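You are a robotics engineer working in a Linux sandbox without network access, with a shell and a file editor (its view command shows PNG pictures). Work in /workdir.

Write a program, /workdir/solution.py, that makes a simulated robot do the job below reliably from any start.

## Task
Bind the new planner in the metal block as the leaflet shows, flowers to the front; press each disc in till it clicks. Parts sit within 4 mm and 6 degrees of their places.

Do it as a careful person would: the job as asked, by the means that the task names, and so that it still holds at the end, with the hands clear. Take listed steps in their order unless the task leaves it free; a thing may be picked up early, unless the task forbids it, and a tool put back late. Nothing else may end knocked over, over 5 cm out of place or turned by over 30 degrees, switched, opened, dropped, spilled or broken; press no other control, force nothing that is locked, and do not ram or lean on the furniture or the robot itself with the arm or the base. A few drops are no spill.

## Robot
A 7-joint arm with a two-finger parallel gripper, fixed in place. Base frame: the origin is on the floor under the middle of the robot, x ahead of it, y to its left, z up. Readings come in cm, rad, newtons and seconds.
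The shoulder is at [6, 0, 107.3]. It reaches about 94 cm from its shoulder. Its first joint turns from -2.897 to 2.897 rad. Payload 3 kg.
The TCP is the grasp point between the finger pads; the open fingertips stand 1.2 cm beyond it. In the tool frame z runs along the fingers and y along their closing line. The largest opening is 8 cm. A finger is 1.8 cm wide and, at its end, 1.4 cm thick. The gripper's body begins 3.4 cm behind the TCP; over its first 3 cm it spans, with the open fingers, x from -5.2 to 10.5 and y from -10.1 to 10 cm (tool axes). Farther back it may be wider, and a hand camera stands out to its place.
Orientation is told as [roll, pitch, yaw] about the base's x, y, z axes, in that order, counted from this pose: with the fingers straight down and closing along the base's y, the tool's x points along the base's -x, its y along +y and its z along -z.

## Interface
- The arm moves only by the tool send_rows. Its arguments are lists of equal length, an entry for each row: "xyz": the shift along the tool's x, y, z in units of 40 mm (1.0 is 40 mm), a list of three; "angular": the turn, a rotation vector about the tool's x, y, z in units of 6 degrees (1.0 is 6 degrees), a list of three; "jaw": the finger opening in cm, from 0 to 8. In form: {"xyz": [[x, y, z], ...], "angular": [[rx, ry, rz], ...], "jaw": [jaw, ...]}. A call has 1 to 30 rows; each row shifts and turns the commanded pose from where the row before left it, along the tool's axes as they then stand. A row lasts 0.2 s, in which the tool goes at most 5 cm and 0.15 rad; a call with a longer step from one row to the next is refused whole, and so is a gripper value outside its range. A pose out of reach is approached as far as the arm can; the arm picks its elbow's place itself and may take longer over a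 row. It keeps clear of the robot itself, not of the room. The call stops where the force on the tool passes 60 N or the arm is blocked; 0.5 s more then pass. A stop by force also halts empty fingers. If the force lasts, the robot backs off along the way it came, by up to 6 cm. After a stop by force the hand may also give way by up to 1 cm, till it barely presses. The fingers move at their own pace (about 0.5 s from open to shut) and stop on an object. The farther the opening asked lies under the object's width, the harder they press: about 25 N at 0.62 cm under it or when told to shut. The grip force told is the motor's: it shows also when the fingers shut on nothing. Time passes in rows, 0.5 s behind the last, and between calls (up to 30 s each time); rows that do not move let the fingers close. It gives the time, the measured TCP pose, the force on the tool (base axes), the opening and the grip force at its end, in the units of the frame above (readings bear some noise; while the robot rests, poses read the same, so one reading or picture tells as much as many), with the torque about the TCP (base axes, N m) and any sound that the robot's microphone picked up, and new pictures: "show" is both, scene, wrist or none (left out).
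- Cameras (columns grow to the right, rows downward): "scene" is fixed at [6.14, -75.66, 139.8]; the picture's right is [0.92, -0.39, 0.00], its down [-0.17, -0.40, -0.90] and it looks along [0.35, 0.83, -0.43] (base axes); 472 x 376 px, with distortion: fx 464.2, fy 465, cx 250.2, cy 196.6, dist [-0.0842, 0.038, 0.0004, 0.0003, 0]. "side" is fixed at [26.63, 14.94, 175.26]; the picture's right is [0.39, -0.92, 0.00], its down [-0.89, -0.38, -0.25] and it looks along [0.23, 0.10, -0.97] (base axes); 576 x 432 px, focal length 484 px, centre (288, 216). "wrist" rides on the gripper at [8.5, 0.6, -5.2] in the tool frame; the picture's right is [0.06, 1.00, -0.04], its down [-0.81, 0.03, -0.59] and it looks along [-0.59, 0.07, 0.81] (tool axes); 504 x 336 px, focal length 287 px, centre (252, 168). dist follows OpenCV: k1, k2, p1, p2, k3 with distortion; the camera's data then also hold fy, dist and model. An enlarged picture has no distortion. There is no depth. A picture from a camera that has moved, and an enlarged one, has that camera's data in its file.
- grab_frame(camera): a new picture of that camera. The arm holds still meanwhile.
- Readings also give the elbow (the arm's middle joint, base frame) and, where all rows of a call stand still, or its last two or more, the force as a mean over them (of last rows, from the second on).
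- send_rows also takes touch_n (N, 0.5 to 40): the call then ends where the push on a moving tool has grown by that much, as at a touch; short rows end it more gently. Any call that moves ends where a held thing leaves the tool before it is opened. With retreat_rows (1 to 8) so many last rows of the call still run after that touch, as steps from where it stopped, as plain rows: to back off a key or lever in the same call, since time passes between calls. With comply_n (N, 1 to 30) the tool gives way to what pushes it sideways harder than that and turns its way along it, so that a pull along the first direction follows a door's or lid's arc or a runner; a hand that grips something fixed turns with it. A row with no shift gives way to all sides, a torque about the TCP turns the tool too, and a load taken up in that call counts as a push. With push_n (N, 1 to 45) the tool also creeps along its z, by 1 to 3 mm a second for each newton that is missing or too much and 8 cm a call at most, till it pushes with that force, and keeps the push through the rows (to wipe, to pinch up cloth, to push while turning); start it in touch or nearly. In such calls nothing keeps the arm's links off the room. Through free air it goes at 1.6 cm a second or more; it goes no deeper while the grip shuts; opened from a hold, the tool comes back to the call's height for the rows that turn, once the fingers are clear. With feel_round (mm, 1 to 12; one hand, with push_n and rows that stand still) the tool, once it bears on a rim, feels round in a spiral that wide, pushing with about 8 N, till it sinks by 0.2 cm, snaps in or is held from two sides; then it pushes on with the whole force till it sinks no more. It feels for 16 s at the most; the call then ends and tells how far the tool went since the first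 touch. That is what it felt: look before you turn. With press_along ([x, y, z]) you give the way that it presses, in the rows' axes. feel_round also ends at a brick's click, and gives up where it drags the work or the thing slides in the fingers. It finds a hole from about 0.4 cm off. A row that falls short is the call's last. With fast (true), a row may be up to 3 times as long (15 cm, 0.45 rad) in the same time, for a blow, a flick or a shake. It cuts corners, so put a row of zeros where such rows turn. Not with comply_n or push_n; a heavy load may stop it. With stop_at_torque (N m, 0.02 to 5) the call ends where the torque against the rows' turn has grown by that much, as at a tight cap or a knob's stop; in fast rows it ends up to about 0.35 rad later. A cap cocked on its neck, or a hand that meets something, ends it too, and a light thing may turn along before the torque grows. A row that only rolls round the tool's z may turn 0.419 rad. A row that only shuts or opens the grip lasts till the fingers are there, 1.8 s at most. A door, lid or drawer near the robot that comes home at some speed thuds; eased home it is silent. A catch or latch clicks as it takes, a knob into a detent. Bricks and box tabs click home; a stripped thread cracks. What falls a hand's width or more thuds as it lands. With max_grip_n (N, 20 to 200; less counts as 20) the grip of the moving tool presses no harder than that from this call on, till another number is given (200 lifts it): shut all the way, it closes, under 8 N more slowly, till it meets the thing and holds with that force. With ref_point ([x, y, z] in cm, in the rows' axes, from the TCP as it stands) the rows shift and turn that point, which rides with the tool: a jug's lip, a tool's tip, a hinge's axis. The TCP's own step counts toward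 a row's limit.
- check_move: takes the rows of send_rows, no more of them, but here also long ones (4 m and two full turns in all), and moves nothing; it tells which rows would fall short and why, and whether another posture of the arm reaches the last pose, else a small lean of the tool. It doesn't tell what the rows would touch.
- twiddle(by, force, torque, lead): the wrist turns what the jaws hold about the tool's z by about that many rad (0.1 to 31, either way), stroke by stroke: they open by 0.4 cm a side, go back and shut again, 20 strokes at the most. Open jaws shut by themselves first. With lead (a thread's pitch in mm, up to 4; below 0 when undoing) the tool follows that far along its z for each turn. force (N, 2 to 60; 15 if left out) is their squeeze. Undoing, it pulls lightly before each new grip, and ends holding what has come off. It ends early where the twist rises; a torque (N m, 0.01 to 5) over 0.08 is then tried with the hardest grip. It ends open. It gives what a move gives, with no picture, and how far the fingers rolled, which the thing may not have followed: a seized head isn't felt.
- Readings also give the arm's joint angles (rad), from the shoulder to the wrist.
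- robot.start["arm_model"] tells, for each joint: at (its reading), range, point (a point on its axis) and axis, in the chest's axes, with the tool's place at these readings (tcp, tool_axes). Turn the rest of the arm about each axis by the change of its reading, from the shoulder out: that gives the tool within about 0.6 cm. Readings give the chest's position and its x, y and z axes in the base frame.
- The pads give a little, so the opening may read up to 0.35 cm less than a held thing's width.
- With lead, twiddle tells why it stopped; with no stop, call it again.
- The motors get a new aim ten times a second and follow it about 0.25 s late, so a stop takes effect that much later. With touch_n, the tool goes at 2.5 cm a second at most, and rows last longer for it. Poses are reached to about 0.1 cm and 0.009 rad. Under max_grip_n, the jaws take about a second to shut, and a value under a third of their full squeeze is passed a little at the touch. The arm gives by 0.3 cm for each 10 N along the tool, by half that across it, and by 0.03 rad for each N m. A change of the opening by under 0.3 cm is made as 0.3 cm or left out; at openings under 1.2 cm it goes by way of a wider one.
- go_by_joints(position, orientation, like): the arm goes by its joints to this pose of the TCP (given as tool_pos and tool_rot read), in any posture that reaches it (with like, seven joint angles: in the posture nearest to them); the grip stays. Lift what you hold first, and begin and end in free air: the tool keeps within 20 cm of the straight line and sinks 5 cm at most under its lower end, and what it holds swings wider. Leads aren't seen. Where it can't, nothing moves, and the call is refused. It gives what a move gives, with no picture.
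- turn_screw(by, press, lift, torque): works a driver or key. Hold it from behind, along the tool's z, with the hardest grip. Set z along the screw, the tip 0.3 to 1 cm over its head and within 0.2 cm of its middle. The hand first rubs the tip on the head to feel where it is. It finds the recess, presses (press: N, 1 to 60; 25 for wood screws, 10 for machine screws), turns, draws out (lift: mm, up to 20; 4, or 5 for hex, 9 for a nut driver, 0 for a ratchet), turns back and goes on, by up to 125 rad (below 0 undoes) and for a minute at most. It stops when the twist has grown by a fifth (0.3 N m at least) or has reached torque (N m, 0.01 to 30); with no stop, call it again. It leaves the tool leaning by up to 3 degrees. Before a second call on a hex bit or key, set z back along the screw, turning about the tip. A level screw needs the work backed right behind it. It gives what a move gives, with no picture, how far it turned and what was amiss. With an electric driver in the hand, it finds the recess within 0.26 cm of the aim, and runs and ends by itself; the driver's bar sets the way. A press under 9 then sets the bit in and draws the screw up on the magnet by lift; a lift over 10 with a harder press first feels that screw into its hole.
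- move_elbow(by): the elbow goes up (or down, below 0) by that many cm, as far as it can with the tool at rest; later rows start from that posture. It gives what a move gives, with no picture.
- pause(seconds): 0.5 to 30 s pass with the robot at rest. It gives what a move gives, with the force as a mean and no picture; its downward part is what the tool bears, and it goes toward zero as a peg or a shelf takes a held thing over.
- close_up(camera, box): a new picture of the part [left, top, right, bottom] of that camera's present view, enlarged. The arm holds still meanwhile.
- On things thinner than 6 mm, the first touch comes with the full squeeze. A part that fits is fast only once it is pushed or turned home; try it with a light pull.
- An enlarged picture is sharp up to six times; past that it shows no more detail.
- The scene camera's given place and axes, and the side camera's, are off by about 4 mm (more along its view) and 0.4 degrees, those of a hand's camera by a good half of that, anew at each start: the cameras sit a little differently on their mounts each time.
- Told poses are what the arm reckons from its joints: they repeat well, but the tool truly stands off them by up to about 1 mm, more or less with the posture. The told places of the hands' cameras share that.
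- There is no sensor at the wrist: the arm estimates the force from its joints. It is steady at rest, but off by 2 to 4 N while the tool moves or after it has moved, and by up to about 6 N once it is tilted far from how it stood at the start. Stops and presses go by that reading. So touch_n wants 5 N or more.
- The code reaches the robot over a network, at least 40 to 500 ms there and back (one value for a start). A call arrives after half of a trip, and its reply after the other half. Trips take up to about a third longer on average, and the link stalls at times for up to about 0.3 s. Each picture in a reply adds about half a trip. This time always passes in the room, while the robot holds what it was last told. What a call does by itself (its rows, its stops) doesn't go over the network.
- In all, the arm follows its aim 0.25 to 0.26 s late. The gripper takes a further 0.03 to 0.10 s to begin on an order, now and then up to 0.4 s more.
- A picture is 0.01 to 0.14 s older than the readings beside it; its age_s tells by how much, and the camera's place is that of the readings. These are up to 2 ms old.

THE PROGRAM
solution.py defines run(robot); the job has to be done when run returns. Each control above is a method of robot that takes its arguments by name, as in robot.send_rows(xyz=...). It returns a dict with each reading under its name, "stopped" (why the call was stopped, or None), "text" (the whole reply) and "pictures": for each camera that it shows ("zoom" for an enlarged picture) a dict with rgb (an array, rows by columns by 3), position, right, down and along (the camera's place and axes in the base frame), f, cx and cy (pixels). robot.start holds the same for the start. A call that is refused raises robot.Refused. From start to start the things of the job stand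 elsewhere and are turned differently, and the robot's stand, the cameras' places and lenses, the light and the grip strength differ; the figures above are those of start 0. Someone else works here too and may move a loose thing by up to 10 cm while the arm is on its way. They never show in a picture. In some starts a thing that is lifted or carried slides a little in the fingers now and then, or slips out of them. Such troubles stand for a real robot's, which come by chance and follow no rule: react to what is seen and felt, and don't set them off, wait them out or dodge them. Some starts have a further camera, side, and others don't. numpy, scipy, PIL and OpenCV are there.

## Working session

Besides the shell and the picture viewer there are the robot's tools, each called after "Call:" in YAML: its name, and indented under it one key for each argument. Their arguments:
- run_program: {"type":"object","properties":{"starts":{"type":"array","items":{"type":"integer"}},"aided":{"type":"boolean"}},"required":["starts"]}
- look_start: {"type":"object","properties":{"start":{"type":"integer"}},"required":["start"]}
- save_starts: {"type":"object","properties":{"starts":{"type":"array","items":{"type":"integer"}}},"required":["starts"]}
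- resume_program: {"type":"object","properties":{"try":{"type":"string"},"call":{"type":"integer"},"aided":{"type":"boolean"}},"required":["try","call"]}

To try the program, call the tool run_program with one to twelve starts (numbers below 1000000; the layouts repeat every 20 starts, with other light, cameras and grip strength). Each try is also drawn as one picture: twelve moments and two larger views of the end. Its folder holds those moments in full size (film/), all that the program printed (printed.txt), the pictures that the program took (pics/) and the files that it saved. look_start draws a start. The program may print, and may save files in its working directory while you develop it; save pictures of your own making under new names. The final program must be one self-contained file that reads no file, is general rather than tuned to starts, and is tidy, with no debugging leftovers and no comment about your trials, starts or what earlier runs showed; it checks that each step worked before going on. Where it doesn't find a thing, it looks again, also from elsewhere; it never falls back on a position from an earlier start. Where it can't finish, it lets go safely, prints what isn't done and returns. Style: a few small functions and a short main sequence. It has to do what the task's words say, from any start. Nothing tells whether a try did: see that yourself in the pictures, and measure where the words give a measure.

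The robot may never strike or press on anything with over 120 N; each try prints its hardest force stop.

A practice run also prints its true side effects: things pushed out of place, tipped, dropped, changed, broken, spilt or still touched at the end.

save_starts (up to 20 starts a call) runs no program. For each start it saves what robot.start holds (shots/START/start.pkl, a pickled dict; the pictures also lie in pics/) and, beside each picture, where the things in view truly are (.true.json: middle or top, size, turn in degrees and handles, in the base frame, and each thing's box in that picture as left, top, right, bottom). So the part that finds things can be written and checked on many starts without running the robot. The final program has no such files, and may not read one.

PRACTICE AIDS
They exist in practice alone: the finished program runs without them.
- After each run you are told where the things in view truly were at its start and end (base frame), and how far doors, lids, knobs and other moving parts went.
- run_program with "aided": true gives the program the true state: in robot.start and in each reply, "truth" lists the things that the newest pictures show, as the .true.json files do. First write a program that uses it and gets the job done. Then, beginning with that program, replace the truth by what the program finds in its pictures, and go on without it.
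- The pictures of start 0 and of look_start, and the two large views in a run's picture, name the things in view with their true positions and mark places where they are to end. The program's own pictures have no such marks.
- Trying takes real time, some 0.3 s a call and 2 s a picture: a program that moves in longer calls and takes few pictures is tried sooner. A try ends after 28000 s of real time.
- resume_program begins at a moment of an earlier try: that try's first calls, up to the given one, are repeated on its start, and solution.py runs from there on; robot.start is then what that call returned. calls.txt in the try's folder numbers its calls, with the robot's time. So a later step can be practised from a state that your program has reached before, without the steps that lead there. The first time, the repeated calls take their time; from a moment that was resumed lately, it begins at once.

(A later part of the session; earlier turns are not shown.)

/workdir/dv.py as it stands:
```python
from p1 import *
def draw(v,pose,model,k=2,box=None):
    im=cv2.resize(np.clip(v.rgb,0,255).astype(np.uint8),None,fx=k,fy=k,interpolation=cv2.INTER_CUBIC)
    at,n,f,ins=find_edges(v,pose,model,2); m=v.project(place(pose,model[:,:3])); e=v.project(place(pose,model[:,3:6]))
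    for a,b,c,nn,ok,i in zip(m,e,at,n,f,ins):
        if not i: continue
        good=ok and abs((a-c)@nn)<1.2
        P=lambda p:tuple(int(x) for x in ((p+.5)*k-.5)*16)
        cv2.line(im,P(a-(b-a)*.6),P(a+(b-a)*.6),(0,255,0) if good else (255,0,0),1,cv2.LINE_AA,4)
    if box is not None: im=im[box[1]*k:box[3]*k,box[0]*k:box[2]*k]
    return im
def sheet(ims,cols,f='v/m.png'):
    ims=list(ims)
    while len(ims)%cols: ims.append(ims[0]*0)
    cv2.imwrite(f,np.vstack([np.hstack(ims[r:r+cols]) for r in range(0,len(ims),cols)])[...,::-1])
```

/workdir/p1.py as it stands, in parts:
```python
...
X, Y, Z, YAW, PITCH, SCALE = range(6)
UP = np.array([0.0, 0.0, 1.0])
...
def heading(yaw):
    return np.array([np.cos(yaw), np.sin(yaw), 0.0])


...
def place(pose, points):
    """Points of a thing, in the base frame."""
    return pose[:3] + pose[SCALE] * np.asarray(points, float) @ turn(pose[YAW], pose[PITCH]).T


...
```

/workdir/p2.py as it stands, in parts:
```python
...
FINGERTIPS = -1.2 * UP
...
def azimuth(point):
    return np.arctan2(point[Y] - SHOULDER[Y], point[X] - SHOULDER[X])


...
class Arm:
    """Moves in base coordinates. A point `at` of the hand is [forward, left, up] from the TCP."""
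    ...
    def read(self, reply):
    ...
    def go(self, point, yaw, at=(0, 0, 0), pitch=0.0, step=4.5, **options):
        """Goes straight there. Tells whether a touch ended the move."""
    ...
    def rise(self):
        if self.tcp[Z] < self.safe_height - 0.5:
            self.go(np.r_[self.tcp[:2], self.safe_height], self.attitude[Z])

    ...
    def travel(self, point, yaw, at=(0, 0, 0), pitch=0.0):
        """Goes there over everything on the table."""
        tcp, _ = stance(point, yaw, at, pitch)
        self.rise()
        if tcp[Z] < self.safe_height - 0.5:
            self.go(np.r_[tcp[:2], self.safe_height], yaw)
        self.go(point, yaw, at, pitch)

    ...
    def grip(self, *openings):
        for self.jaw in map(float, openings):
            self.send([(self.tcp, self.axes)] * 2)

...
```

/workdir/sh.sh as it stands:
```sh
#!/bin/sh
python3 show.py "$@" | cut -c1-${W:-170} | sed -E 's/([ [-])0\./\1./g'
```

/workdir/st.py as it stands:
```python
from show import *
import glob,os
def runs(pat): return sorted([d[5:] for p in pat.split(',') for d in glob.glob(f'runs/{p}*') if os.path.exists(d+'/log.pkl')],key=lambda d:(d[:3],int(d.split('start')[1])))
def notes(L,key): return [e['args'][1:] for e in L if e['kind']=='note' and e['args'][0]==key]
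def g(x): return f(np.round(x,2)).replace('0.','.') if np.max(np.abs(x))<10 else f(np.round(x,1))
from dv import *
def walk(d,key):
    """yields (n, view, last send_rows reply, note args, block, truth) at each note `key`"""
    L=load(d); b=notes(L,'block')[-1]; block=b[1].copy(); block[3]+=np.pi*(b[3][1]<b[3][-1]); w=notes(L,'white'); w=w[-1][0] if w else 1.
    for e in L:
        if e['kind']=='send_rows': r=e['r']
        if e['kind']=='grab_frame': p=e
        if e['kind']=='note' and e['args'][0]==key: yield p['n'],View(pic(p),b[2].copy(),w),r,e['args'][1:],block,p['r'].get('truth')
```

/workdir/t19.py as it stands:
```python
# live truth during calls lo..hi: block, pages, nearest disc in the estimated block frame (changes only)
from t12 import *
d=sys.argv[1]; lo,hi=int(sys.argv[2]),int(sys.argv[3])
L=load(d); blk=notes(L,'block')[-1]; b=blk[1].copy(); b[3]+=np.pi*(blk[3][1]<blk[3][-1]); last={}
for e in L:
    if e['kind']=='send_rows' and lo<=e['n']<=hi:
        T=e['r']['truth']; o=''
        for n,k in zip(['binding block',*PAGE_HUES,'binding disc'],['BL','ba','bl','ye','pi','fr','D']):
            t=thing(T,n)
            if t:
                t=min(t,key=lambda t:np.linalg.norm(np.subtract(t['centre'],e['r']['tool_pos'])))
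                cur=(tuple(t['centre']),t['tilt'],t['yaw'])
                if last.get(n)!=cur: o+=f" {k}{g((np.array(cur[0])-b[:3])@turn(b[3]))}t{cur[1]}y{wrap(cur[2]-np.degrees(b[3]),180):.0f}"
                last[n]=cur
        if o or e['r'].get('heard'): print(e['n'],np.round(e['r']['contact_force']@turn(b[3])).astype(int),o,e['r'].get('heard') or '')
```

Call:
run_program:
  starts: [157,136,210,130,131,221,222,223,224,225,226,227]
  aided: true

```text
start 157: the program ran to its end; ended at 764 s after 515 calls; force stops 0; side effects: none; picture: runs/028_start157/film.png
truly, at the start (base frame, cm): binding block middle [17.8, 56.1, 77.3], turned 38.0 degrees; front cover middle [2.2, 69.1, 81.7], turned -18.0 degrees; pink section middle [1.0, 65.3, 81.3], turned 162.0 degrees; yellow section middle [4.7, 76.9, 81.3], turned -18.0 degrees; blue section middle [5.9, 80.8, 81.3], turned -18.0 degrees; back cover middle [3.4, 72.9, 81.7], turned -18.0 degrees; binding disc middle [31.3, 47.1, 77.5], turned -34.0 degrees; binding disc middle [39.2, 41.8, 77.5], turned -34.0 degrees; binding disc middle [33.9, 45.3, 77.5], turned -34.0 degrees; binding disc middle [44.4, 38.3, 77.5], turned -34.0 degrees; binding disc middle [36.5, 43.6, 77.5], turned -35.0 degrees; binding disc middle [47.0, 36.6, 77.5], turned -34.0 degrees; binding disc middle [41.8, 40.1, 77.5], turned -34.0 degrees; disc rack middle [39.2, 42.0, 75.7], turned -34.0 degrees
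truly, at the end (base frame, cm): binding block middle [17.8, 56.1, 77.3], turned 38.0 degrees; front cover middle [18.8, 54.8, 81.7], turned 38.0 degrees; pink section middle [18.3, 55.5, 82.0], turned 38.0 degrees; yellow section middle [17.8, 56.1, 82.0], turned -142.0 degrees; blue section middle [17.3, 56.7, 82.0], turned -142.0 degrees; back cover middle [16.8, 57.4, 81.7], turned -142.0 degrees; binding disc middle [19.8, 57.8, 88.9], turned 38.0 degrees; binding disc middle [13.7, 53.0, 88.9], turned 38.0 degrees; binding disc middle [23.8, 61.0, 88.9], turned 38.0 degrees; binding disc middle [17.8, 56.2, 88.9], turned 38.0 degrees; binding disc middle [11.7, 51.4, 88.9], turned 39.0 degrees; binding disc middle [36.1, 32.4, 75.0], turned -49.0 degrees; binding disc middle [15.7, 54.6, 88.9], turned 38.0 degrees; page rack middle [3.4, 72.8, 76.5], turned -19.0 degrees; leaflet middle [35.8, 87.1, 87.4], turned -27.0 degrees
A red disc: it slipped from the fingers.
Not finished: the red disc was not found

start 136: the program ran to its end; ended at 715 s after 432 calls; force stops 0; side effects: none; picture: runs/028_start136/film.png
truly, at the start (base frame, cm): binding block middle [33.9, 42.4, 76.5], turned 90.0 degrees; front cover middle [8.3, 62.7, 80.6], turned -56.0 degrees; pink section middle [14.7, 67.2, 80.3], turned 124.0 degrees; yellow section middle [11.6, 65.0, 80.3], turned -56.0 degrees; blue section middle [2.0, 58.4, 80.3], turned -56.0 degrees; back cover middle [5.1, 60.5, 80.6], turned -56.0 degrees; binding disc middle [54.1, 27.0, 76.7], turned -42.0 degrees; binding disc middle [56.4, 25.0, 76.7], turned -42.0 degrees; binding disc middle [47.5, 33.0, 76.7], turned 140.0 degrees; binding disc middle [45.3, 35.0, 76.7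], turned -42.0 degrees; binding disc middle [58.6, 23.0, 76.7], turned -42.0 degrees; binding disc middle [49.7, 31.0, 76.7], turned -42.0 degrees; binding disc middle [51.9, 29.0, 76.7], turned 138.0 degrees; disc rack middle [51.9, 29.0, 74.9], turned -42.0 degrees
truly, at the end (base frame, cm): binding block middle [33.9, 42.4, 76.5], turned 90.0 degrees; front cover middle [35.4, 42.4, 80.6], turned 90.0 degrees; pink section middle [34.7, 42.4, 81.0], turned 90.0 degrees; yellow section middle [33.8, 42.4, 81.0], turned -90.0 degrees; blue section middle [33.0, 42.4, 81.0], turned -90.0 degrees; back cover middle [32.3, 42.4, 80.6], turned -90.0 degrees; binding disc middle [33.9, 40.0, 87.5], turned 90.0 degrees; binding disc middle [33.8, 42.4, 87.5], turned 90.0 degrees; binding disc middle [33.8, 49.8, 87.5], turned -90.0 degrees; binding disc middle [33.8, 47.3, 87.5], turned 90.0 degrees; binding disc middle [33.8, 44.9, 87.5], turned 90.0 degrees; binding disc middle [33.9, 37.5, 87.5], turned 90.0 degrees; binding disc middle [33.9, 35.1, 87.5], turned -90.0 degrees; leaflet middle [50.2, 62.3, 87.3], turned -55.0 degrees; page rack middle [8.2, 62.7, 75.7], turned -56.0 degrees; disc rack middle [51.9, 29.0, 74.9], turned -42.0 degrees

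start 210: the program ran to its end; ended at 733 s after 454 calls; force stops 0; side effects: none; picture: runs/028_start210/film.png
truly, at the start (base frame, cm): binding block middle [50.9, 48.6, 77.0], turned 7.0 degrees; front cover middle [36.7, 68.9, 81.5], turned -59.0 degrees; pink section middle [44.0, 73.3, 81.1], turned 121.0 degrees; yellow section middle [40.4, 71.1, 81.1], turned -59.0 degrees; blue section middle [29.6, 64.7, 81.1], turned -59.0 degrees; back cover middle [33.2, 66.9, 81.5], turned -59.0 degrees; binding disc middle [69.2, 45.4, 77.2], turned -69.0 degrees; binding disc middle [73.8, 33.3, 77.2], turned -69.0 degrees; binding disc middle [70.3, 42.3, 77.2], turned -69.0 degrees; binding disc middle [75.0, 30.2, 77.2], turned -69.0 degrees; binding disc middle [71.5, 39.3, 77.2], turned -69.0 degrees; binding disc middle [76.1, 27.2, 77.2], turned -70.0 degrees; binding disc middle [72.7, 36.3, 77.2], turned -69.0 degrees
truly, at the end (base frame, cm): binding block middle [50.9, 48.6, 77.0], turned 7.0 degrees; front cover middle [51.2, 46.9, 81.5], turned 7.0 degrees; pink section middle [51.0, 47.7, 81.9], turned 7.0 degrees; yellow section middle [50.9, 48.6, 81.9], turned -173.0 degrees; blue section middle [50.8, 49.4, 81.9], turned -173.0 degrees; back cover middle [50.8, 50.3, 81.5], turned -173.0 degrees; binding disc middle [58.8, 49.6, 88.9], turned 7.0 degrees; binding disc middle [45.7, 47.9, 88.9], turned 7.0 degrees; binding disc middle [53.6, 48.9, 88.9], turned 7.0 degrees; binding disc middle [50.9, 48.6, 88.9], turned 7.0 degrees; binding disc middle [48.3, 48.3, 88.9], turned 7.0 degrees; binding disc middle [56.2, 49.3, 88.9], turned 7.0 degrees; binding disc middle [43.0, 47.6, 88.9], turned 7.0 degrees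; page rack middle [36.4, 68.7, 76.2], turned -60.0 degrees; leaflet middle [72.4, 72.8, 86.9], turned -56.0 degrees

start 130: the program ran to its end; ended at 805 s after 498 calls; force stops 0; side effects: none; picture: runs/028_start130/film.png
truly, at the start (base frame, cm): binding block middle [50.9, 48.6, 77.0], turned 7.0 degrees; front cover middle [36.7, 69.0, 81.5], turned -59.0 degrees; pink section middle [44.0, 73.3, 81.1], turned 121.0 degrees; yellow section middle [40.4, 71.1, 81.1], turned -59.0 degrees; blue section middle [29.6, 64.8, 81.1], turned -59.0 degrees; back cover middle [33.2, 66.9, 81.5], turned -59.0 degrees; binding disc middle [69.2, 45.4, 77.2], turned -69.0 degrees; binding disc middle [73.8, 33.3, 77.2], turned -69.0 degrees; binding disc middle [70.3, 42.4, 77.2], turned -69.0 degrees; binding disc middle [75.0, 30.3, 77.2], turned -69.0 degrees; binding disc middle [71.5, 39.3, 77.2], turned -69.0 degrees; binding disc middle [76.1, 27.2, 77.2], turned -70.0 degrees; binding disc middle [72.6, 36.3, 77.2], turned -69.0 degrees; page rack middle [36.8, 69.0, 76.2], turned -59.0 degrees
truly, at the end (base frame, cm): binding block middle [50.9, 48.6, 77.0], turned 7.0 degrees; front cover middle [51.1, 46.9, 81.5], turned 7.0 degrees; pink section middle [51.0, 47.8, 81.9], turned 7.0 degrees; yellow section middle [50.9, 48.6, 81.9], turned -173.0 degrees; blue section middle [50.8, 49.5, 81.9], turned -173.0 degrees; back cover middle [50.7, 50.3, 81.5], turned -173.0 degrees; binding disc middle [58.8, 49.6, 88.9], turned 7.0 degrees; binding disc middle [45.6, 47.9, 88.9], turned 7.0 degrees; binding disc middle [53.5, 48.9, 88.9], turned 7.0 degrees; binding disc middle [50.9, 48.6, 88.9], turned 7.0 degrees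; binding disc middle [48.3, 48.3, 88.9], turned 7.0 degrees; binding disc middle [56.2, 49.2, 88.9], turned 7.0 degrees; binding disc middle [43.0, 47.6, 88.9], turned 7.0 degrees; page rack middle [36.6, 69.0, 76.2], turned -60.0 degrees; leaflet middle [72.4, 72.9, 86.9], turned -56.0 degrees

start 131: the program ran to its end; ended at 622 s after 448 calls; force stops 0; side effects: none; picture: runs/028_start131/film.png
truly, at the start (base frame, cm): binding block middle [51.2, 44.6, 76.9], turned -42.0 degrees; front cover middle [25.7, 60.4, 81.2], turned -63.0 degrees; pink section middle [33.0, 64.2, 80.9], turned 117.0 degrees; yellow section middle [18.5, 56.8, 80.9], turned 117.0 degrees; blue section middle [29.4, 62.3, 80.9], turned 117.0 degrees; back cover middle [22.1, 58.6, 81.2], turned -63.0 degrees; binding disc middle [46.5, 23.2, 77.1], turned -44.0 degrees; binding disc middle [55.6, 14.5, 77.1], turned -44.0 degrees; binding disc middle [48.8, 21.1, 77.1], turned -44.0 degrees; binding disc middle [53.4, 16.7, 77.1], turned -44.0 degrees; binding disc middle [51.1, 18.9, 77.1], turned -44.0 degrees; binding disc middle [60.2, 10.1, 77.1], turned -44.0 degrees; binding disc middle [57.9, 12.3, 77.1], turned -45.0 degrees; disc rack middle [53.4, 16.8, 75.2], turned -44.0 degrees
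truly, at the end (base frame, cm): binding block middle [51.2, 44.6, 76.9], turned -42.0 degrees; front cover middle [50.1, 43.4, 81.2], turned -42.0 degrees; pink section middle [50.6, 44.1, 81.6], turned 138.0 degrees; yellow section middle [51.1, 44.7, 81.6], turned 138.0 degrees; blue section middle [51.7, 45.3, 81.6], turned 138.0 degrees; back cover middle [52.2, 45.9, 81.2], turned -42.0 degrees; binding disc middle [53.1, 42.9, 88.5], turned -42.0 degrees; binding disc middle [51.2, 44.7, 88.5], turned -42.0 degrees; binding disc middle [56.9, 39.5, 88.5], turned -42.0 degrees; binding disc middle [47.3, 48.1, 88.5], turned -42.0 degrees; binding disc middle [45.4, 49.9, 88.5], turned -42.0 degrees; binding disc middle [55.0, 41.2, 88.5], turned -42.0 degrees; binding disc middle [49.2, 46.4, 88.5], turned -42.0 degrees; leaflet middle [77.6, 56.1, 87.4], turned -37.0 degrees; page rack middle [25.8, 60.5, 76.0], turned -63.0 degrees

start 221: the program ran to its end; ended at 775 s after 430 calls; force stops 0; side effects: none; picture: runs/028_start221/film.png
truly, at the start (base frame, cm): binding block middle [55.2, 35.2, 75.7], turned 113.0 degrees; front cover middle [30.8, 53.2, 79.8], turned -59.0 degrees; pink section middle [40.8, 59.2, 79.5], turned 121.0 degrees; yellow section middle [37.5, 57.2, 79.5], turned 121.0 degrees; blue section middle [27.7, 51.3, 79.5], turned 121.0 degrees; back cover middle [34.1, 55.2, 79.8], turned -59.0 degrees; binding disc middle [55.5, 1.4, 75.9], turned 104.0 degrees; binding disc middle [53.7, 7.1, 75.9], turned -75.0 degrees; binding disc middle [51.3, 15.7, 75.9], turned -75.0 degrees; binding disc middle [54.7, 4.3, 75.9], turned -73.0 degrees; binding disc middle [50.5, 18.5, 75.9], turned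 106.0 degrees; binding disc middle [52.2, 12.8, 75.9], turned -75.0 degrees; binding disc middle [52.9, 10.0, 75.9], turned -75.0 degrees; disc rack middle [53.0, 10.0, 74.2], turned -75.0 degrees
truly, at the end (base frame, cm): binding block middle [55.3, 35.2, 75.7], turned 113.0 degrees; front cover middle [56.6, 35.8, 79.8], turned 113.0 degrees; pink section middle [56.0, 35.5, 80.1], turned 114.0 degrees; yellow section middle [55.2, 35.2, 80.1], turned 113.0 degrees; blue section middle [54.6, 34.9, 80.1], turned 113.0 degrees; back cover middle [53.9, 34.6, 79.8], turned -66.0 degrees; binding disc middle [56.2, 32.9, 86.6], turned 114.0 degrees; binding disc middle [55.2, 35.2, 86.6], turned -66.0 degrees; binding disc middle [54.3, 37.4, 86.6], turned -67.0 degrees; binding disc middle [53.3, 39.6, 86.6], turned -66.0 degrees; binding disc middle [52.3, 41.9, 86.6], turned 114.0 degrees; binding disc middle [57.2, 30.7, 86.6], turned -66.0 degrees; binding disc middle [58.1, 28.5, 86.6], turned -66.0 degrees; leaflet middle [72.0, 56.6, 87.5], turned -55.0 degrees; disc rack middle [53.0, 10.0, 74.2], turned -75.0 degrees

start 222: the program ran to its end; ended at 694 s after 429 calls; force stops 0; side effects: none; picture: runs/028_start222/film.png
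truly, at the start (base frame, cm): binding block middle [38.2, 48.1, 76.1], turned 12.0 degrees; front cover middle [24.2, 74.8, 80.6], turned -10.0 degrees; pink section middle [22.7, 66.7, 80.2], turned -10.0 degrees; yellow section middle [25.7, 83.3, 80.2], turned -10.0 degrees; blue section middle [25.0, 79.1, 80.2], turned 170.0 degrees; back cover middle [23.4, 70.7, 80.6], turned -10.0 degrees; binding disc middle [62.9, 39.3, 76.3], turned -74.0 degrees; binding disc middle [66.5, 26.7, 76.3], turned -74.0 degrees; binding disc middle [63.8, 36.1, 76.3], turned -74.0 degrees; binding disc middle [67.3, 23.5, 76.3], turned -74.0 degrees; binding disc middle [64.7, 33.0, 76.3], turned -74.0 degrees; binding disc middle [68.2, 20.4, 76.3], turned -74.0 degrees; binding disc middle [65.6, 29.8, 76.3], turned -74.0 degrees; disc rack middle [65.4, 29.8, 74.4], turned -74.0 degrees
truly, at the end (base frame, cm): binding block middle [38.2, 48.1, 76.1], turned 12.0 degrees; front cover middle [38.5, 46.5, 80.6], turned 12.0 degrees; pink section middle [38.4, 47.3, 81.0], turned -168.0 degrees; yellow section middle [38.2, 48.2, 81.0], turned -168.0 degrees; blue section middle [38.0, 49.0, 81.0], turned 12.0 degrees; back cover middle [37.9, 49.8, 80.6], turned -168.0 degrees; binding disc middle [35.6, 47.6, 88.1], turned 12.0 degrees; binding disc middle [33.0, 47.1, 88.1], turned 12.0 degrees; binding disc middle [46.1, 49.8, 88.1], turned 12.0 degrees; binding disc middle [38.2, 48.2, 88.1], turned 11.0 degrees; binding disc middle [40.8, 48.7, 88.1], turned 12.0 degrees; binding disc middle [43.5, 49.3, 88.1], turned 12.0 degrees; binding disc middle [30.3, 46.5, 88.1], turned 12.0 degrees; page rack middle [24.3, 74.2, 75.2], turned -13.0 degrees

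start 223: the program ran to its end; ended at 640 s after 435 calls; force stops 0; side effects: none; picture: runs/028_start223/film.png
truly, at the start (base frame, cm): binding block middle [30.1, 75.0, 76.0], turned 173.0 degrees; front cover middle [-0.9, 67.6, 80.2], turned 0.0 degrees; pink section middle [-0.9, 71.6, 79.9], turned 0.0 degrees; yellow section middle [-0.8, 75.5, 79.9], turned 0.0 degrees; blue section middle [-1.0, 59.9, 79.9], turned 180.0 degrees; back cover middle [-0.9, 63.7, 80.2], turned 0.0 degrees; binding disc middle [35.4, 52.8, 76.2], turned 176.0 degrees; binding disc middle [41.4, 52.4, 76.2], turned 176.0 degrees; binding disc middle [38.4, 52.6, 76.2], turned 176.0 degrees; binding disc middle [50.4, 51.8, 76.2], turned 176.0 degrees; binding disc middle [47.4, 52.0, 76.2], turned -2.0 degrees; binding disc middle [44.4, 52.2, 76.2], turned -4.0 degrees; binding disc middle [53.4, 51.6, 76.2], turned -4.0 degrees; page rack middle [-0.9, 67.7, 75.3], turned 0.0 degrees
truly, at the end (base frame, cm): binding block middle [30.1, 75.0, 76.0], turned 173.0 degrees; front cover middle [30.3, 76.5, 80.2], turned 173.0 degrees; pink section middle [30.2, 75.8, 80.6], turned -7.0 degrees; yellow section middle [30.1, 75.0, 80.6], turned -7.0 degrees; blue section middle [30.0, 74.2, 80.6], turned 173.0 degrees; back cover middle [29.9, 73.6, 80.2], turned -7.0 degrees; binding disc middle [27.6, 75.3, 87.1], turned 172.0 degrees; binding disc middle [30.1, 75.0, 87.1], turned 173.0 degrees; binding disc middle [32.5, 74.7, 87.1], turned 173.0 degrees; binding disc middle [25.2, 75.6, 87.1], turned 173.0 degrees; binding disc middle [37.4, 74.0, 87.1], turned -7.0 degrees; binding disc middle [35.0, 74.3, 87.1], turned -8.0 degrees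; binding disc middle [22.7, 75.9, 87.1], turned -8.0 degrees; leaflet middle [33.5, 99.8, 87.8], turned 5.0 degrees; disc rack middle [44.4, 52.2, 74.5], turned -4.0 degrees; page rack middle [-0.9, 67.5, 75.3], turned 0.0 degrees

start 224: the program ran to its end; ended at 634 s after 383 calls; force stops 0; side effects: bind disc0 on the floor; picture: runs/028_start224/film.png
truly, at the start (base frame, cm): binding block middle [26.6, 49.0, 75.7], turned -153.0 degrees; front cover middle [16.2, 66.5, 79.9], turned -98.0 degrees; pink section middle [20.3, 66.0, 79.6], turned 82.0 degrees; yellow section middle [8.5, 67.6, 79.6], turned 82.0 degrees; blue section middle [24.2, 65.5, 79.6], turned 82.0 degrees; back cover middle [12.3, 67.0, 79.9], turned -98.0 degrees; binding disc middle [53.2, 25.8, 75.9], turned 160.0 degrees; binding disc middle [44.7, 29.3, 75.9], turned -22.0 degrees; binding disc middle [41.8, 30.5, 75.9], turned 155.0 degrees; binding disc middle [39.0, 31.7, 75.9], turned 158.0 degrees; binding disc middle [50.3, 27.0, 75.9], turned -22.0 degrees; binding disc middle [56.0, 24.7, 75.9], turned 158.0 degrees; binding disc middle [47.5, 28.2, 75.9], turned 158.0 degrees; page rack middle [16.3, 66.5, 74.9], turned -98.0 degrees
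truly, at the end (base frame, cm): binding block middle [26.6, 49.0, 75.7], turned -153.0 degrees; front cover middle [26.0, 50.4, 79.9], turned -153.0 degrees; pink section middle [26.3, 49.8, 80.3], turned 27.0 degrees; yellow section middle [26.7, 49.1, 80.3], turned 27.0 degrees; blue section middle [27.1, 48.3, 80.3], turned 27.0 degrees; back cover middle [27.4, 47.6, 79.9], turned -153.0 degrees; binding disc middle [125.3, -170.2, -0.6], turned 174.0 degrees; binding disc middle [44.7, 29.5, 75.9], turned -22.0 degrees; binding disc middle [24.5, 47.9, 87.0], turned -153.0 degrees; binding disc middle [39.1, 31.8, 75.9], turned 158.0 degrees; binding disc middle [29.0, 50.2, 87.0], turned 27.0 degrees; binding disc middle [56.0, 24.8, 75.9], turned 158.0 degrees; binding disc middle [33.4, 52.4, 87.0], turned -153.0 degrees; page rack middle [16.1, 66.6, 74.9], turned -98.0 degrees
A gold disc: it slipped from the fingers.
Not finished: the gold disc was not found

start 225: the program ran to its end; ended at 594 s after 425 calls; force stops 0; side effects: none; picture: runs/028_start225/film.png
truly, at the start (base frame, cm): binding block middle [33.1, 43.6, 75.6], turned 44.0 degrees; front cover middle [6.4, 63.6, 80.1], turned -60.0 degrees; pink section middle [17.2, 69.9, 79.8], turned 120.0 degrees; yellow section middle [2.7, 61.4, 79.8], turned 120.0 degrees; blue section middle [13.6, 67.8, 79.8], turned 120.0 degrees; back cover middle [10.1, 65.7, 80.1], turned -60.0 degrees; binding disc middle [42.8, 29.8, 75.8], turned -34.0 degrees; binding disc middle [53.6, 22.6, 75.8], turned -34.0 degrees; binding disc middle [45.5, 28.0, 75.8], turned -34.0 degrees; binding disc middle [56.3, 20.8, 75.8], turned -34.0 degrees; binding disc middle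 [48.2, 26.2, 75.8], turned -34.0 degrees; binding disc middle [59.0, 19.0, 75.8], turned -34.0 degrees; binding disc middle [50.9, 24.4, 75.8], turned -34.0 degrees; disc rack middle [50.8, 24.3, 74.0], turned -34.0 degrees
truly, at the end (base frame, cm): binding block middle [33.2, 43.6, 75.6], turned 44.0 degrees; front cover middle [34.3, 42.5, 80.1], turned 44.0 degrees; pink section middle [33.8, 43.1, 80.5], turned 44.0 degrees; yellow section middle [33.2, 43.7, 80.5], turned 44.0 degrees; blue section middle [32.6, 44.3, 80.5], turned 44.0 degrees; back cover middle [32.0, 44.9, 80.1], turned -136.0 degrees; binding disc middle [35.1, 45.6, 87.6], turned 45.0 degrees; binding disc middle [29.4, 40.0, 87.6], turned 44.0 degrees; binding disc middle [38.9, 49.3, 87.6], turned 45.0 degrees; binding disc middle [33.2, 43.7, 87.6], turned 45.0 degrees; binding disc middle [31.3, 41.9, 87.6], turned 45.0 degrees; binding disc middle [37.0, 47.4, 87.6], turned 44.0 degrees; binding disc middle [27.5, 38.2, 87.6], turned 44.0 degrees; page rack middle [9.9, 65.6, 74.8], turned -59.0 degrees; leaflet middle [46.4, 78.0, 87.3], turned -44.0 degrees

start 226: the program ran to its end; ended at 723 s after 454 calls; force stops 0; side effects: none; picture: runs/028_start226/film.png
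truly, at the start (base frame, cm): binding block middle [65.0, 3.2, 75.7], turned 73.0 degrees; front cover middle [79.2, 27.4, 79.8], turned -105.0 degrees; pink section middle [83.0, 26.4, 79.5], turned -105.0 degrees; yellow section middle [71.8, 29.4, 79.5], turned 75.0 degrees; blue section middle [86.8, 25.4, 79.5], turned -105.0 degrees; back cover middle [75.4, 28.4, 79.8], turned -105.0 degrees; binding disc middle [66.3, -22.9, 75.9], turned 87.0 degrees; binding disc middle [65.6, -34.9, 75.9], turned 87.0 degrees; binding disc middle [65.2, -40.9, 75.9], turned 87.0 degrees; binding disc middle [65.4, -37.9, 75.9], turned 87.0 degrees; binding disc middle [66.1, -25.9, 75.9], turned 87.0 degrees; binding disc middle [65.9, -28.9, 75.9], turned 87.0 degrees; binding disc middle [65.7, -31.9, 75.9], turned 87.0 degrees
truly, at the end (base frame, cm): binding block middle [65.0, 3.2, 75.7], turned 73.0 degrees; front cover middle [66.4, 2.8, 79.8], turned 73.0 degrees; pink section middle [65.7, 3.0, 80.2], turned -107.0 degrees; yellow section middle [64.9, 3.2, 80.2], turned 73.0 degrees; blue section middle [64.2, 3.4, 80.2], turned -107.0 degrees; back cover middle [63.4, 3.7, 79.8], turned -107.0 degrees; binding disc middle [67.1, 10.3, 86.8], turned 73.0 degrees; binding disc middle [64.9, 3.2, 86.8], turned 73.0 degrees; binding disc middle [64.2, 0.8, 86.8], turned 73.0 degrees; binding disc middle [66.4, 7.9, 86.8], turned 73.0 degrees; binding disc middle [65.7, 5.6, 86.8], turned 73.0 degrees; binding disc middle [63.5, -1.5, 86.8], turned 73.0 degrees; binding disc middle [62.8, -3.9, 86.8], turned 73.0 degrees; leaflet middle [99.7, -11.8, 86.4], turned -83.0 degrees; page rack middle [78.9, 27.6, 74.9], turned -106.0 degrees

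start 227: the program ran to its end; ended at 801 s after 421 calls; force stops 0; side effects: none; picture: runs/028_start227/film.png
truly, at the start (base frame, cm): binding block middle [20.1, 47.7, 75.5], turned 142.0 degrees; front cover middle [-3.7, 77.3, 79.5], turned -40.0 degrees; pink section middle [1.2, 83.1, 79.2], turned 140.0 degrees; yellow section middle [-1.3, 80.2, 79.2], turned 140.0 degrees; blue section middle [-8.5, 71.6, 79.2], turned 140.0 degrees; back cover middle [-6.2, 74.4, 79.5], turned -40.0 degrees; binding disc middle [41.9, 31.0, 75.7], turned 102.0 degrees; binding disc middle [39.6, 42.4, 75.7], turned -78.0 degrees; binding disc middle [41.3, 33.8, 75.7], turned 102.0 degrees; binding disc middle [39.0, 45.2, 75.7], turned 102.0 degrees; binding disc middle [40.7, 36.7, 75.7], turned 104.0 degrees; binding disc middle [40.2, 39.5, 75.7], turned -78.0 degrees; binding disc middle [38.4, 48.1, 75.7], turned -78.0 degrees
truly, at the end (base frame, cm): binding block middle [20.1, 47.7, 75.5], turned 142.0 degrees; front cover middle [20.9, 48.8, 79.5], turned 142.0 degrees; pink section middle [20.6, 48.3, 79.8], turned 142.0 degrees; yellow section middle [20.1, 47.7, 79.8], turned 142.0 degrees; blue section middle [19.6, 47.1, 79.8], turned 142.0 degrees; back cover middle [19.2, 46.6, 79.5], turned -38.0 degrees; binding disc middle [14.4, 52.1, 86.2], turned 142.0 degrees; binding disc middle [23.8, 44.8, 86.2], turned -37.0 degrees; binding disc middle [22.0, 46.3, 86.2], turned 142.0 degrees; binding disc middle [16.3, 50.6, 86.2], turned 143.0 degrees; binding disc middle [25.7, 43.3, 86.2], turned 142.0 degrees; binding disc middle [20.1, 47.7, 86.2], turned -38.0 degrees; binding disc middle [18.2, 49.2, 86.2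], turned -38.0 degrees; disc rack middle [40.2, 39.5, 74.0], turned -78.0 degrees; leaflet middle [35.5, 86.7, 87.2], turned -24.0 degrees
```

```bash
cd /workdir && python3 res.py 028 | cut -c1-100; python3 ev.py 028 | cut -c1-400
```

```text
028_start130 t805 OK pops3 p.1 d.08 F||28T28!28|T28!28!||T28!28!28!28!||28 blk1. chk.95/.11 face.79 
028_start131 t622 OK p.14 d.12 F||||||| blk1. chk1./.11 face.82 edge.56 seat.89/.09 hold.96 pre.88 r
028_start136 t714 OK p.11 d.11 F|28|28|28|28|28|28|28 blk1. chk.85/.05 face.84 edge.46 seat.74/.5 ho
028_start157 t764 BAD p.1 d2.54 F|28!40|28|28!40|28!40|28|28| blk.99 chk1./.24 face.87 edge.55 seat.
028_start210 t732 OK p.15 d.09 F||||||| blk.97 chk.92/.08 face.82 edge.6 seat.66/.15 hold.98 pre.86 
028_start221 t774 OK p.12 d.17 F|28|||28|28||28 blk1. chk.9/.14 face.95 edge.37 seat.84/.22 hold.96 
028_start222 t693 OK p.11 d.14 F||||||| blk1. chk.9/.09 face.76 edge.5 seat.76/.15 hold.98 pre.86 ro
028_start223 t640 OK p.11 d.1 F|28|28|28||||28 blk.94 chk.9/.18 face.82 edge.56 seat.76/.28 hold.94 
028_start224 t633 BAD p.16 d5.16 F|28|28!40|28!40| blk1. chk.95/.04 face.84 edge.65 seat.76/.22 hold
028_start225 t594 OK p.17 d.21 F||||||| blk1. chk.92/.07 face.87 edge.5 seat.76/.17 hold.94 pre.8 ro
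028_start226 t723 OK p.18 d.12 F|||||28|| blk1. chk.97/.08 face.76 edge.41 seat.63/.29 hold.94 pre.7
028_start227 t800 OK p.11 d.09 F||||||| blk1. chk1./.08 face.89 edge.46 seat.76/.21 hold.94 pre.82 r
028_start130  MOVE@200 page r[0.4 0.2] pop@282 snap, pop@327 snap, pop@400
028_start131  re-slide@399(t+4)[.1 -.4]
028_start157  reLEFT@471(t+5.5 z+25) thud@471
028_start210  fr-slide@208(t+16)[-. .]t0 go-slide@274(t+9)[-. -.4]
028_start221  go-slide@227(t+8)[-. -.6]
028_start222  MOVE@151 page r[0. -0.4]
028_start224  goLEFT@301(t+6.7 z+25) thud@301 thud, thud@302
028_start226  MOVE@210 page r[0.4 -0.1]
```

```bash
cd /workdir && W=400 ./sh.sh 028_start157 466 472 full; W=400 ./sh.sh 028_start224 296 303 full;  python3 ev.py 009,010,011,012,013,014,015,016,017,024,025,028 2>/dev/null| grep -o '^[0-9]*_start[0-9]*\|[a-z]*LEFT@[0-9]*([^)]*)' | awk '/LEFT/{printf "%s %s; ", d, $0; next}{d=$0}'
```

```text
466   > 688.6 [46.89, 36.52, 79.45] [.002, -.002, .976] F [.0, -.6, -.3] w .71 []
467   > 690.1 [46.89, 36.52, 79.46] [.002, -.002, .976] F [.0, -.5, -.3] w .36 []
468   > 691.2 [46.89, 36.52, 79.46] [.002, -.002, .976] F [.0, -.6, -.3] w .36 []
469   > 692.6 [46.9, 36.48, 82.39] [.002, -.002, .977] F [.3, -1.7, .2] w .36 []
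470   > 694.2 [46.81, 36.59, 104.02] [-.005, .003, .978] F [2.0, -.1, -.7] w .36 []
471   > 695.6 [37.03, 41.83, 103.97] [-.009, .005, 1.431] F [2.8, -.2, -.3] w .0 ['heard: thud', 'stopped in row 4: the held thing left the tool; the commanded pose is now the measured one']
472   > 697.6 [44.34, 49.5, 104.39] [.0, .602, .979] F [-.8, .6, -1.5] w 7.96 []
296   > 487.0 [53.26, 26.05, 77.49] [.0, .002, 1.182] F [-.9, -1.1, 2.3] w .78 []
297   > 488.6 [53.26, 26.05, 77.49] [.0, .002, 1.182] F [-.9, -1.1, 2.2] w .33 ['stopped in row 2: the held thing left the tool; the commanded pose is now the measured one']
298   > 489.7 [53.26, 26.05, 77.49] [.0, .002, 1.182] F [-.9, -1.1, 2.3] w .33 []
299   > 491.3 [53.24, 26.03, 80.47] [.0, .002, 1.182] F [-.4, -.6, -.1] w .33 []
300   > 493.1 [53.21, 25.95, 102.19] [.0, .002, 1.183] F [.1, -3.2, .0] w .33 []
301   > 495.3 [27.87, 44.3, 102.17] [-.003, -.005, 2.034] F [-1.3, -1.3, .7] w .0 ['heard: thud', 'stopped in row 7: the held thing left the tool; the commanded pose is now the measured one']
302   > 497.9 [51.07, 36.71, 102.49] [-.003, .6, 1.171] F [-1.7, -1.4, .1] w 7.99 ['heard: thud, thud']
303    grab_frame
009_start0 yeLEFT@110(t+3.1 z+4); 009_start0 reLEFT@326(t+8.6 z+25); 010_start4 blLEFT@85(t+5.1 z+16); 017_start158 goLEFT@357(t+2.7 z+3); 024_start4 blLEFT@82(t+4.8 z+14); 024_start4 piLEFT@177(t+2.8 z+4); 024_start143 piLEFT@151(t+3.0 z+4); 024_start143 frLEFT@205(t+8.0 z+17); 024_start201 goLEFT@225(t+2.5 z+3); 024_start214 blLEFT@87(t+2.5 z+4); 024_start214 blLEFT@108(t+2.5 z+3); 025_start203 piLEFT@152(t+3.3 z+4); 025_start213 piLEFT@174(t+2.8 z+4); 025_start213 piLEFT@175(t+3.6 z+7); 028_start157 reLEFT@471(t+5.5 z+25); 028_start224 goLEFT@301(t+6.7 z+25); 
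```

```bash
cd /workdir && python3 t19.py 028_start130 274 290 | cut -c1-250; W=200 ./sh.sh 028_start130 276 286 full
```

```text
274 [-1  0  0]  BL[.01 -.07 -2.69]t0y0 ba[.02 1.64 1.81]t2y0 bl[.02 .83 2.21]t0y0 ye[.01 -.07 2.21]t0y0 pi[.02 -.88 2.21]t0y0 fr[.02 -1.69 1.81]t0y0 D[19.2 -11.7 0.5]t3y-76 
275 [ 0 -1  0]  D[19.2 -11.6 21.8]t4y-76 
276 [0 0 0]  D[1.7 -5.1 21.7]t4y0 
278 [ 0 -1 -1]  D[-2.7 -0. 21.8]t4y0 
279 [0 1 0]  D[-2.6 -0.1 13.3]t4y0 
280 [-1  0  0]  D[-2.6 -0.1 11.7]t3y-1 
281 [-1  0  0]  D[-2.6 -0.1 11.7]t3y0 
282 [-1 -1  0]  ye[.03 .03 2.21]t0y0 D[-2.59 .04 9.21]t3y0 pop
283 [ 0 -2 29]  ye[.01 -.07 2.21]t1y0 D[-2.61 -.16 9.21]t4y0 snap
284 [0 0 0]  ye[.01 -.07 2.21]t0y0 D[-2.6 -.06 9.21]t3y0 
285 [-1  0 -1]  ye[.03 .03 2.21]t0y0 
276   > 439.6 [53.17, 43.96, 103.37] [-.002, .002, 1.686] F [.0, .0, .1] w .36 []
277    grab_frame
277 check block 1. [.01 -.002 .] -.004
278   > 441.0 [48.19, 48.49, 103.48] [.003, .002, 1.696] F [.0, -.6, -.6] w .36 []
279   > 442.2 [48.25, 48.49, 95.05] [-.003, -.005, 1.695] F [.0, .6, -.1] w .36 []
280   > 443.3 [48.27, 48.43, 93.42] [-.002, .004, 1.684] F [-1.1, .1, -.5] w .36 []
281   > 444.2 [48.24, 48.45, 93.42] [.003, .003, 1.693] F [-1.0, -.3, -.2] w .36 []
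281 settled [.012 -.002 .028] -.001
282   > 449.2 [48.24, 48.53, 90.89] [.0, .002, 1.693] F [-.8, -1.3, -.3] w .36 ['heard: pop', "stopped in row 22: the force on the tool changed by as much as was asked; the commanded pose now lie
282 touch False [.014 .07 .041]
283   > 450.6 [48.26, 48.42, 90.9] [-.01, -.002, 1.693] F [.6, -2.0, 29.2] w .36 ['heard: snap']
283 load 29.2
284   > 451.9 [48.27, 48.47, 90.91] [-.003, .002, 1.693] F [-.4, -.4, -.5] w .36 []
284 press True 0 28
285   > 453.0 [48.27, 48.47, 90.92] [-.003, .002, 1.693] F [-.7, -.3, -.9] w .93 []
286   > 454.6 [48.23, 48.31, 94.32] [-.003, .002, 1.693] F [-.2, -.5, -1.3] w .93 []
286 fingertips
```

```bash
cd /workdir; cp p1.py p1_028.py; cp p2.py p2_028.py; ./sh.sh 028_start157 472 515 full | grep -v vivid | grep 'grab\|guess' | tr '\n' ' '; cat pics.py
```

```text
473    grab_frame 476    grab_frame 476 guess red disc 0 1.022 [39.164 41.767 76.735 2.566 . 1.] 479    grab_frame 482    grab_frame 485    grab_frame 487    grab_frame 489    grab_frame 491    grab_frame 491 guess red disc 52 .681 [39.094 41.984 76.735 2.566 . 1.] 493    grab_frame 496    grab_frame 499    grab_frame 501    grab_frame 503    grab_frame 505    grab_frame 507    grab_frame 507 guess red disc 58 .693 [38.692 41.868 76.735 2.566 . 1.] 509    grab_frame 512    grab_frame 515    grab_frame # pics.py cols run:n,n,n ...
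from show import *
from dv import sheet
ims=[]
for a in sys.argv[2:]:
    d,ns=a.split(':'); L={e.get('n'):e for e in load(d)}
    for n in ns.split(','):
        n=int(n)
        while 'pic' not in L[n].get('r',{}): n-=1
        im=pic(L[n])['rgb']; im=cv2.resize(im,(504,336)) if im.shape[:2]!=(336,504) else im.copy()
        ims.append(cv2.putText(im,f'{d}:{n}',(3,14),0,.5,(255,0,0),1))
sheet(ims,int(sys.argv[1]))
```

```bash
cd /workdir && python3 pics.py 3 028_start157:473,476,479,482,485,487
```

```text
(no output)
```

View /workdir/v/m.png

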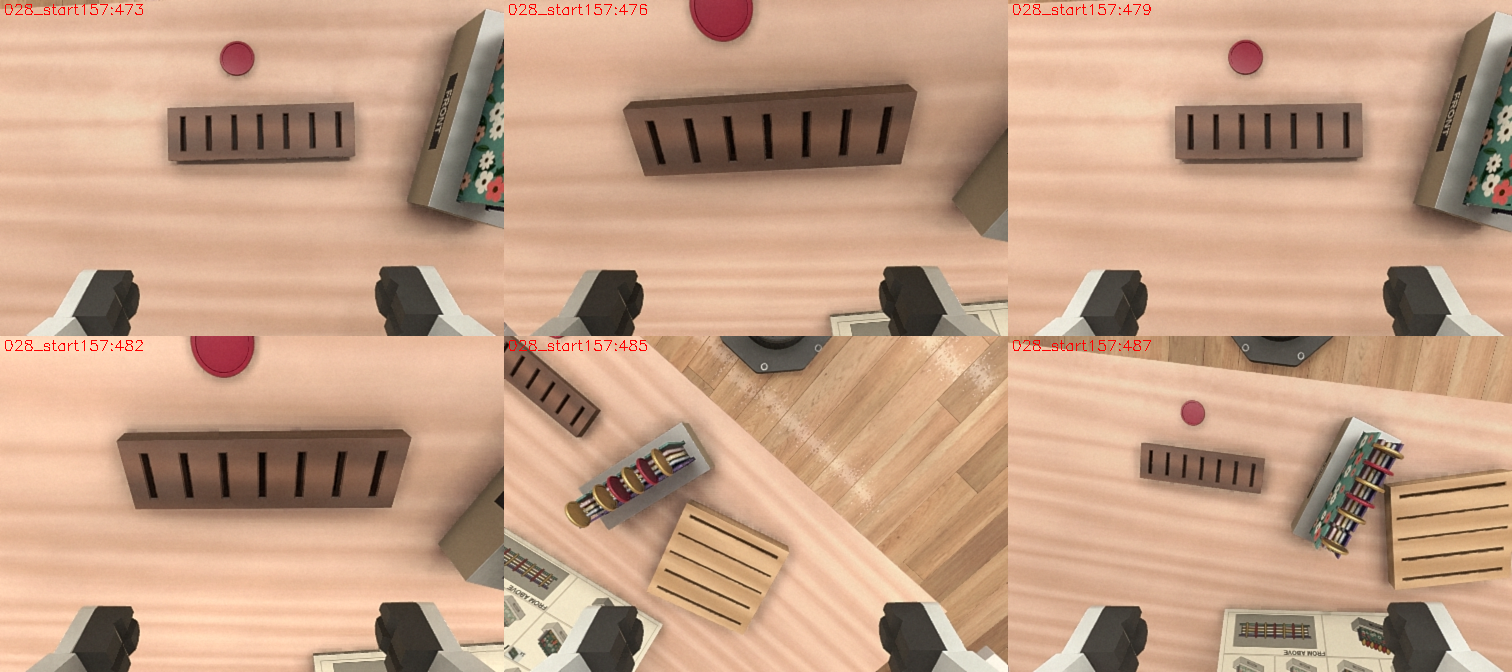

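```bash
cd /workdir && cat > e10.py <<'E'

def note(*a): pass
import pickle
def run(robot):
    arm=Arm.__new__(Arm); arm.robot=robot; arm.jaw=0.; arm.taken_at=None; arm.snaps=arm.pops=0; arm.read(robot.start); arm.safe_height=103
    table=74.8
    arm.jaw=6.; arm.travel(np.r_[39,38,103],1.0)
    T=robot.grab_frame(camera='wrist')['truth']
    def disc():
        return min([t for t in arm.reply['truth'] if t['name']=='binding disc'],key=lambda t:np.linalg.norm(np.subtract(t['centre'],arm.tcp)))
    d=min([t for t in T if t['name']=='binding disc'],key=lambda t:t['centre'][2]); print(d)
    h=[t for t in T if t['name']=='disc rack'][0]; holder=np.r_[h['centre'][:2],h['foot_top_z'][1],np.radians(h['yaw']),0,1]
    c=np.array(d['centre']); yaw=holder[YAW]+np.pi/2
    def st(tag):
        t=disc(); print(tag,np.round(arm.tcp,2),np.round(arm.reply['contact_force']@arm.axes,1),arm.reply['width'],arm.reply['grasp_force'],np.round((t['centre']-arm.tcp)@arm.axes,2),t['tilt'],bool(arm.reply['stopped']))
    arm.travel(c+2*UP,yaw,FINGERTIPS); arm.go(c-UP,yaw,FINGERTIPS,step=.15,touch_n=7); st('down')
    arm.grip(4.7,4.3); st('grip')
    arm.go(arm.tcp+3.5*UP,yaw,step=1); st('up'); robot.grab_frame(camera='wrist')
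    side=np.sign((c-holder[:3])@heading(holder[YAW]+np.pi/2))
    for a in (-.3,0,.2,.4,.6):
        arm.go(place(holder,[0,side*(3.2+1.7*np.cos(a)),-1.7*np.sin(a)]),yaw,FINGERTIPS,step=.3); st(a)
    robot.grab_frame(camera='wrist')
    arm.go(arm.tcp+3.5*UP,yaw,step=1); st('up')
E
cat p1.py p2.py e10.py > solution.py
```

```text
(no output)
```

Call:
resume_program:
  try: "028_start157"
  call: 471
  aided: true

```text
start 157: the program ran to its end; ended at 719 s after 16 calls; force stops 0; side effects: bind disc5 is still touched; picture: runs/029_start157/film.png
truly, at the start (base frame, cm): binding block middle [17.8, 56.1, 77.3], turned 38.0 degrees; front cover middle [2.2, 69.1, 81.7], turned -18.0 degrees; pink section middle [1.0, 65.3, 81.3], turned 162.0 degrees; yellow section middle [4.7, 76.9, 81.3], turned -18.0 degrees; blue section middle [5.9, 80.8, 81.3], turned -18.0 degrees; back cover middle [3.4, 72.9, 81.7], turned -18.0 degrees; binding disc middle [31.3, 47.1, 77.5], turned -34.0 degrees; binding disc middle [39.2, 41.8, 77.5], turned -34.0 degrees; binding disc middle [33.9, 45.3, 77.5], turned -34.0 degrees; binding disc middle [44.4, 38.3, 77.5], turned -34.0 degrees; binding disc middle [36.5, 43.6, 77.5], turned -35.0 degrees; binding disc middle [47.0, 36.6, 77.5], turned -34.0 degrees; binding disc middle [41.8, 40.1, 77.5], turned -34.0 degrees; disc rack middle [39.2, 42.0, 75.7], turned -34.0 degrees
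truly, at the end (base frame, cm): binding block middle [17.8, 56.1, 77.3], turned 38.0 degrees; front cover middle [18.8, 54.8, 81.7], turned 38.0 degrees; pink section middle [18.3, 55.5, 82.0], turned 38.0 degrees; yellow section middle [17.8, 56.1, 82.0], turned -142.0 degrees; blue section middle [17.3, 56.7, 82.0], turned -142.0 degrees; back cover middle [16.8, 57.4, 81.7], turned -142.0 degrees; binding disc middle [19.8, 57.8, 88.9], turned 38.0 degrees; binding disc middle [13.7, 53.0, 88.9], turned 38.0 degrees; binding disc middle [23.8, 61.0, 88.9], turned 38.0 degrees; binding disc middle [17.8, 56.2, 88.9], turned 38.0 degrees; binding disc middle [11.7, 51.4, 88.9], turned 39.0 degrees; binding disc middle [36.6, 38.0, 78.9], turned -117.0 degrees; binding disc middle [15.7, 54.6, 88.9], turned 38.0 degrees; disc rack middle [39.2, 42.0, 75.7], turned -34.0 degrees
{'name': 'binding disc', 'centre': [36.1, 32.4, 75.0], 'size': [0.4, 4.5, 4.5], 'yaw': -49.0, 'tilt': 90, 'foot_top_z': [74.8, 75.2]}
down [36.12 32.46 76.04] [-1.2 -0.8 -0.5] 6.03 0.1 [-0.06 -0.02 -1.04] 90 True
grip [36.12 32.47 76.06] [-1.2 -0.8 -0.3] 4.26 48.9 [-0.07 -0.02 -1.06] 90 True
up [36.05 32.43 79.5 ] [ 0.3 -0.9  0.2] 4.26 49.2 [-0.05  0.02 -1.  ] 90 False
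-0.3 [36.51 37.88 78.32] [-0.7 -0.2 -0.5] 4.26 49.1 [-0.07 -0.04 -1.02] 90 False
0 [36.5  37.88 77.88] [-0.5 -0.2 -0.1] 4.26 48.3 [-0.07 -0.05 -1.08] 90 False
0.2 [36.52 37.88 77.79] [-4.1  0.1  8.5] 4.26 49.0 [-0.08 -0.02 -0.99] 91 False
0.4 [36.56 37.93 77.2 ] [-2.9 -0.7  9.8] 4.26 48.4 [-0.01 -0.04 -1.  ] 100 False
0.6 [36.61 37.97 77.05] [-8.8 -2.7 15.8] 4.26 48.3 [-0.06 -0.03 -1.05] 102 False
up [36.6  38.06 79.92] [-1.4 -0.7 -0.8] 4.26 48.3 [-0.04 -0.04 -1.02] 102 False
```

```bash
cd /workdir && cat > e11.py <<'E'

def note(*a): pass
def run(robot):
    arm=Arm.__new__(Arm); arm.robot=robot; arm.jaw=0.; arm.taken_at=None; arm.snaps=arm.pops=0; arm.read(robot.start); arm.safe_height=103
    table=74.8; arm.jaw=4.4
    p=np.r_[62,12,table]
    for yaw,pitches in ((azimuth(p)+np.pi,(40,50,60,70)),(azimuth(p),(-20,-30,-40,-50))):
        arm.travel(p+14*UP,yaw)
        for a in pitches:
            arm.go(p+10*UP,yaw,pitch=np.radians(a))
            arm.go(p+(4 if a>0 else 7)*UP,yaw,pitch=np.radians(a),step=1,touch_n=8)
            if not arm.reply['stopped']: arm.go(p,yaw,pitch=np.radians(a),step=.25,touch_n=7)
            print(a,np.round(arm.tcp-p,2),np.round(np.degrees(np.arccos(arm.axes[2,2])),1),'tips',round(1.2*np.cos(np.radians(a))+.9*abs(np.sin(np.radians(a))),2),arm.reply['moment'],np.round(arm.reply['joint angles'],1))
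            arm.go(p+10*UP,yaw,pitch=np.radians(a))
    arm.rise()
E
cat p1.py p2.py e11.py > solution.py
```

```text
(no output)
```

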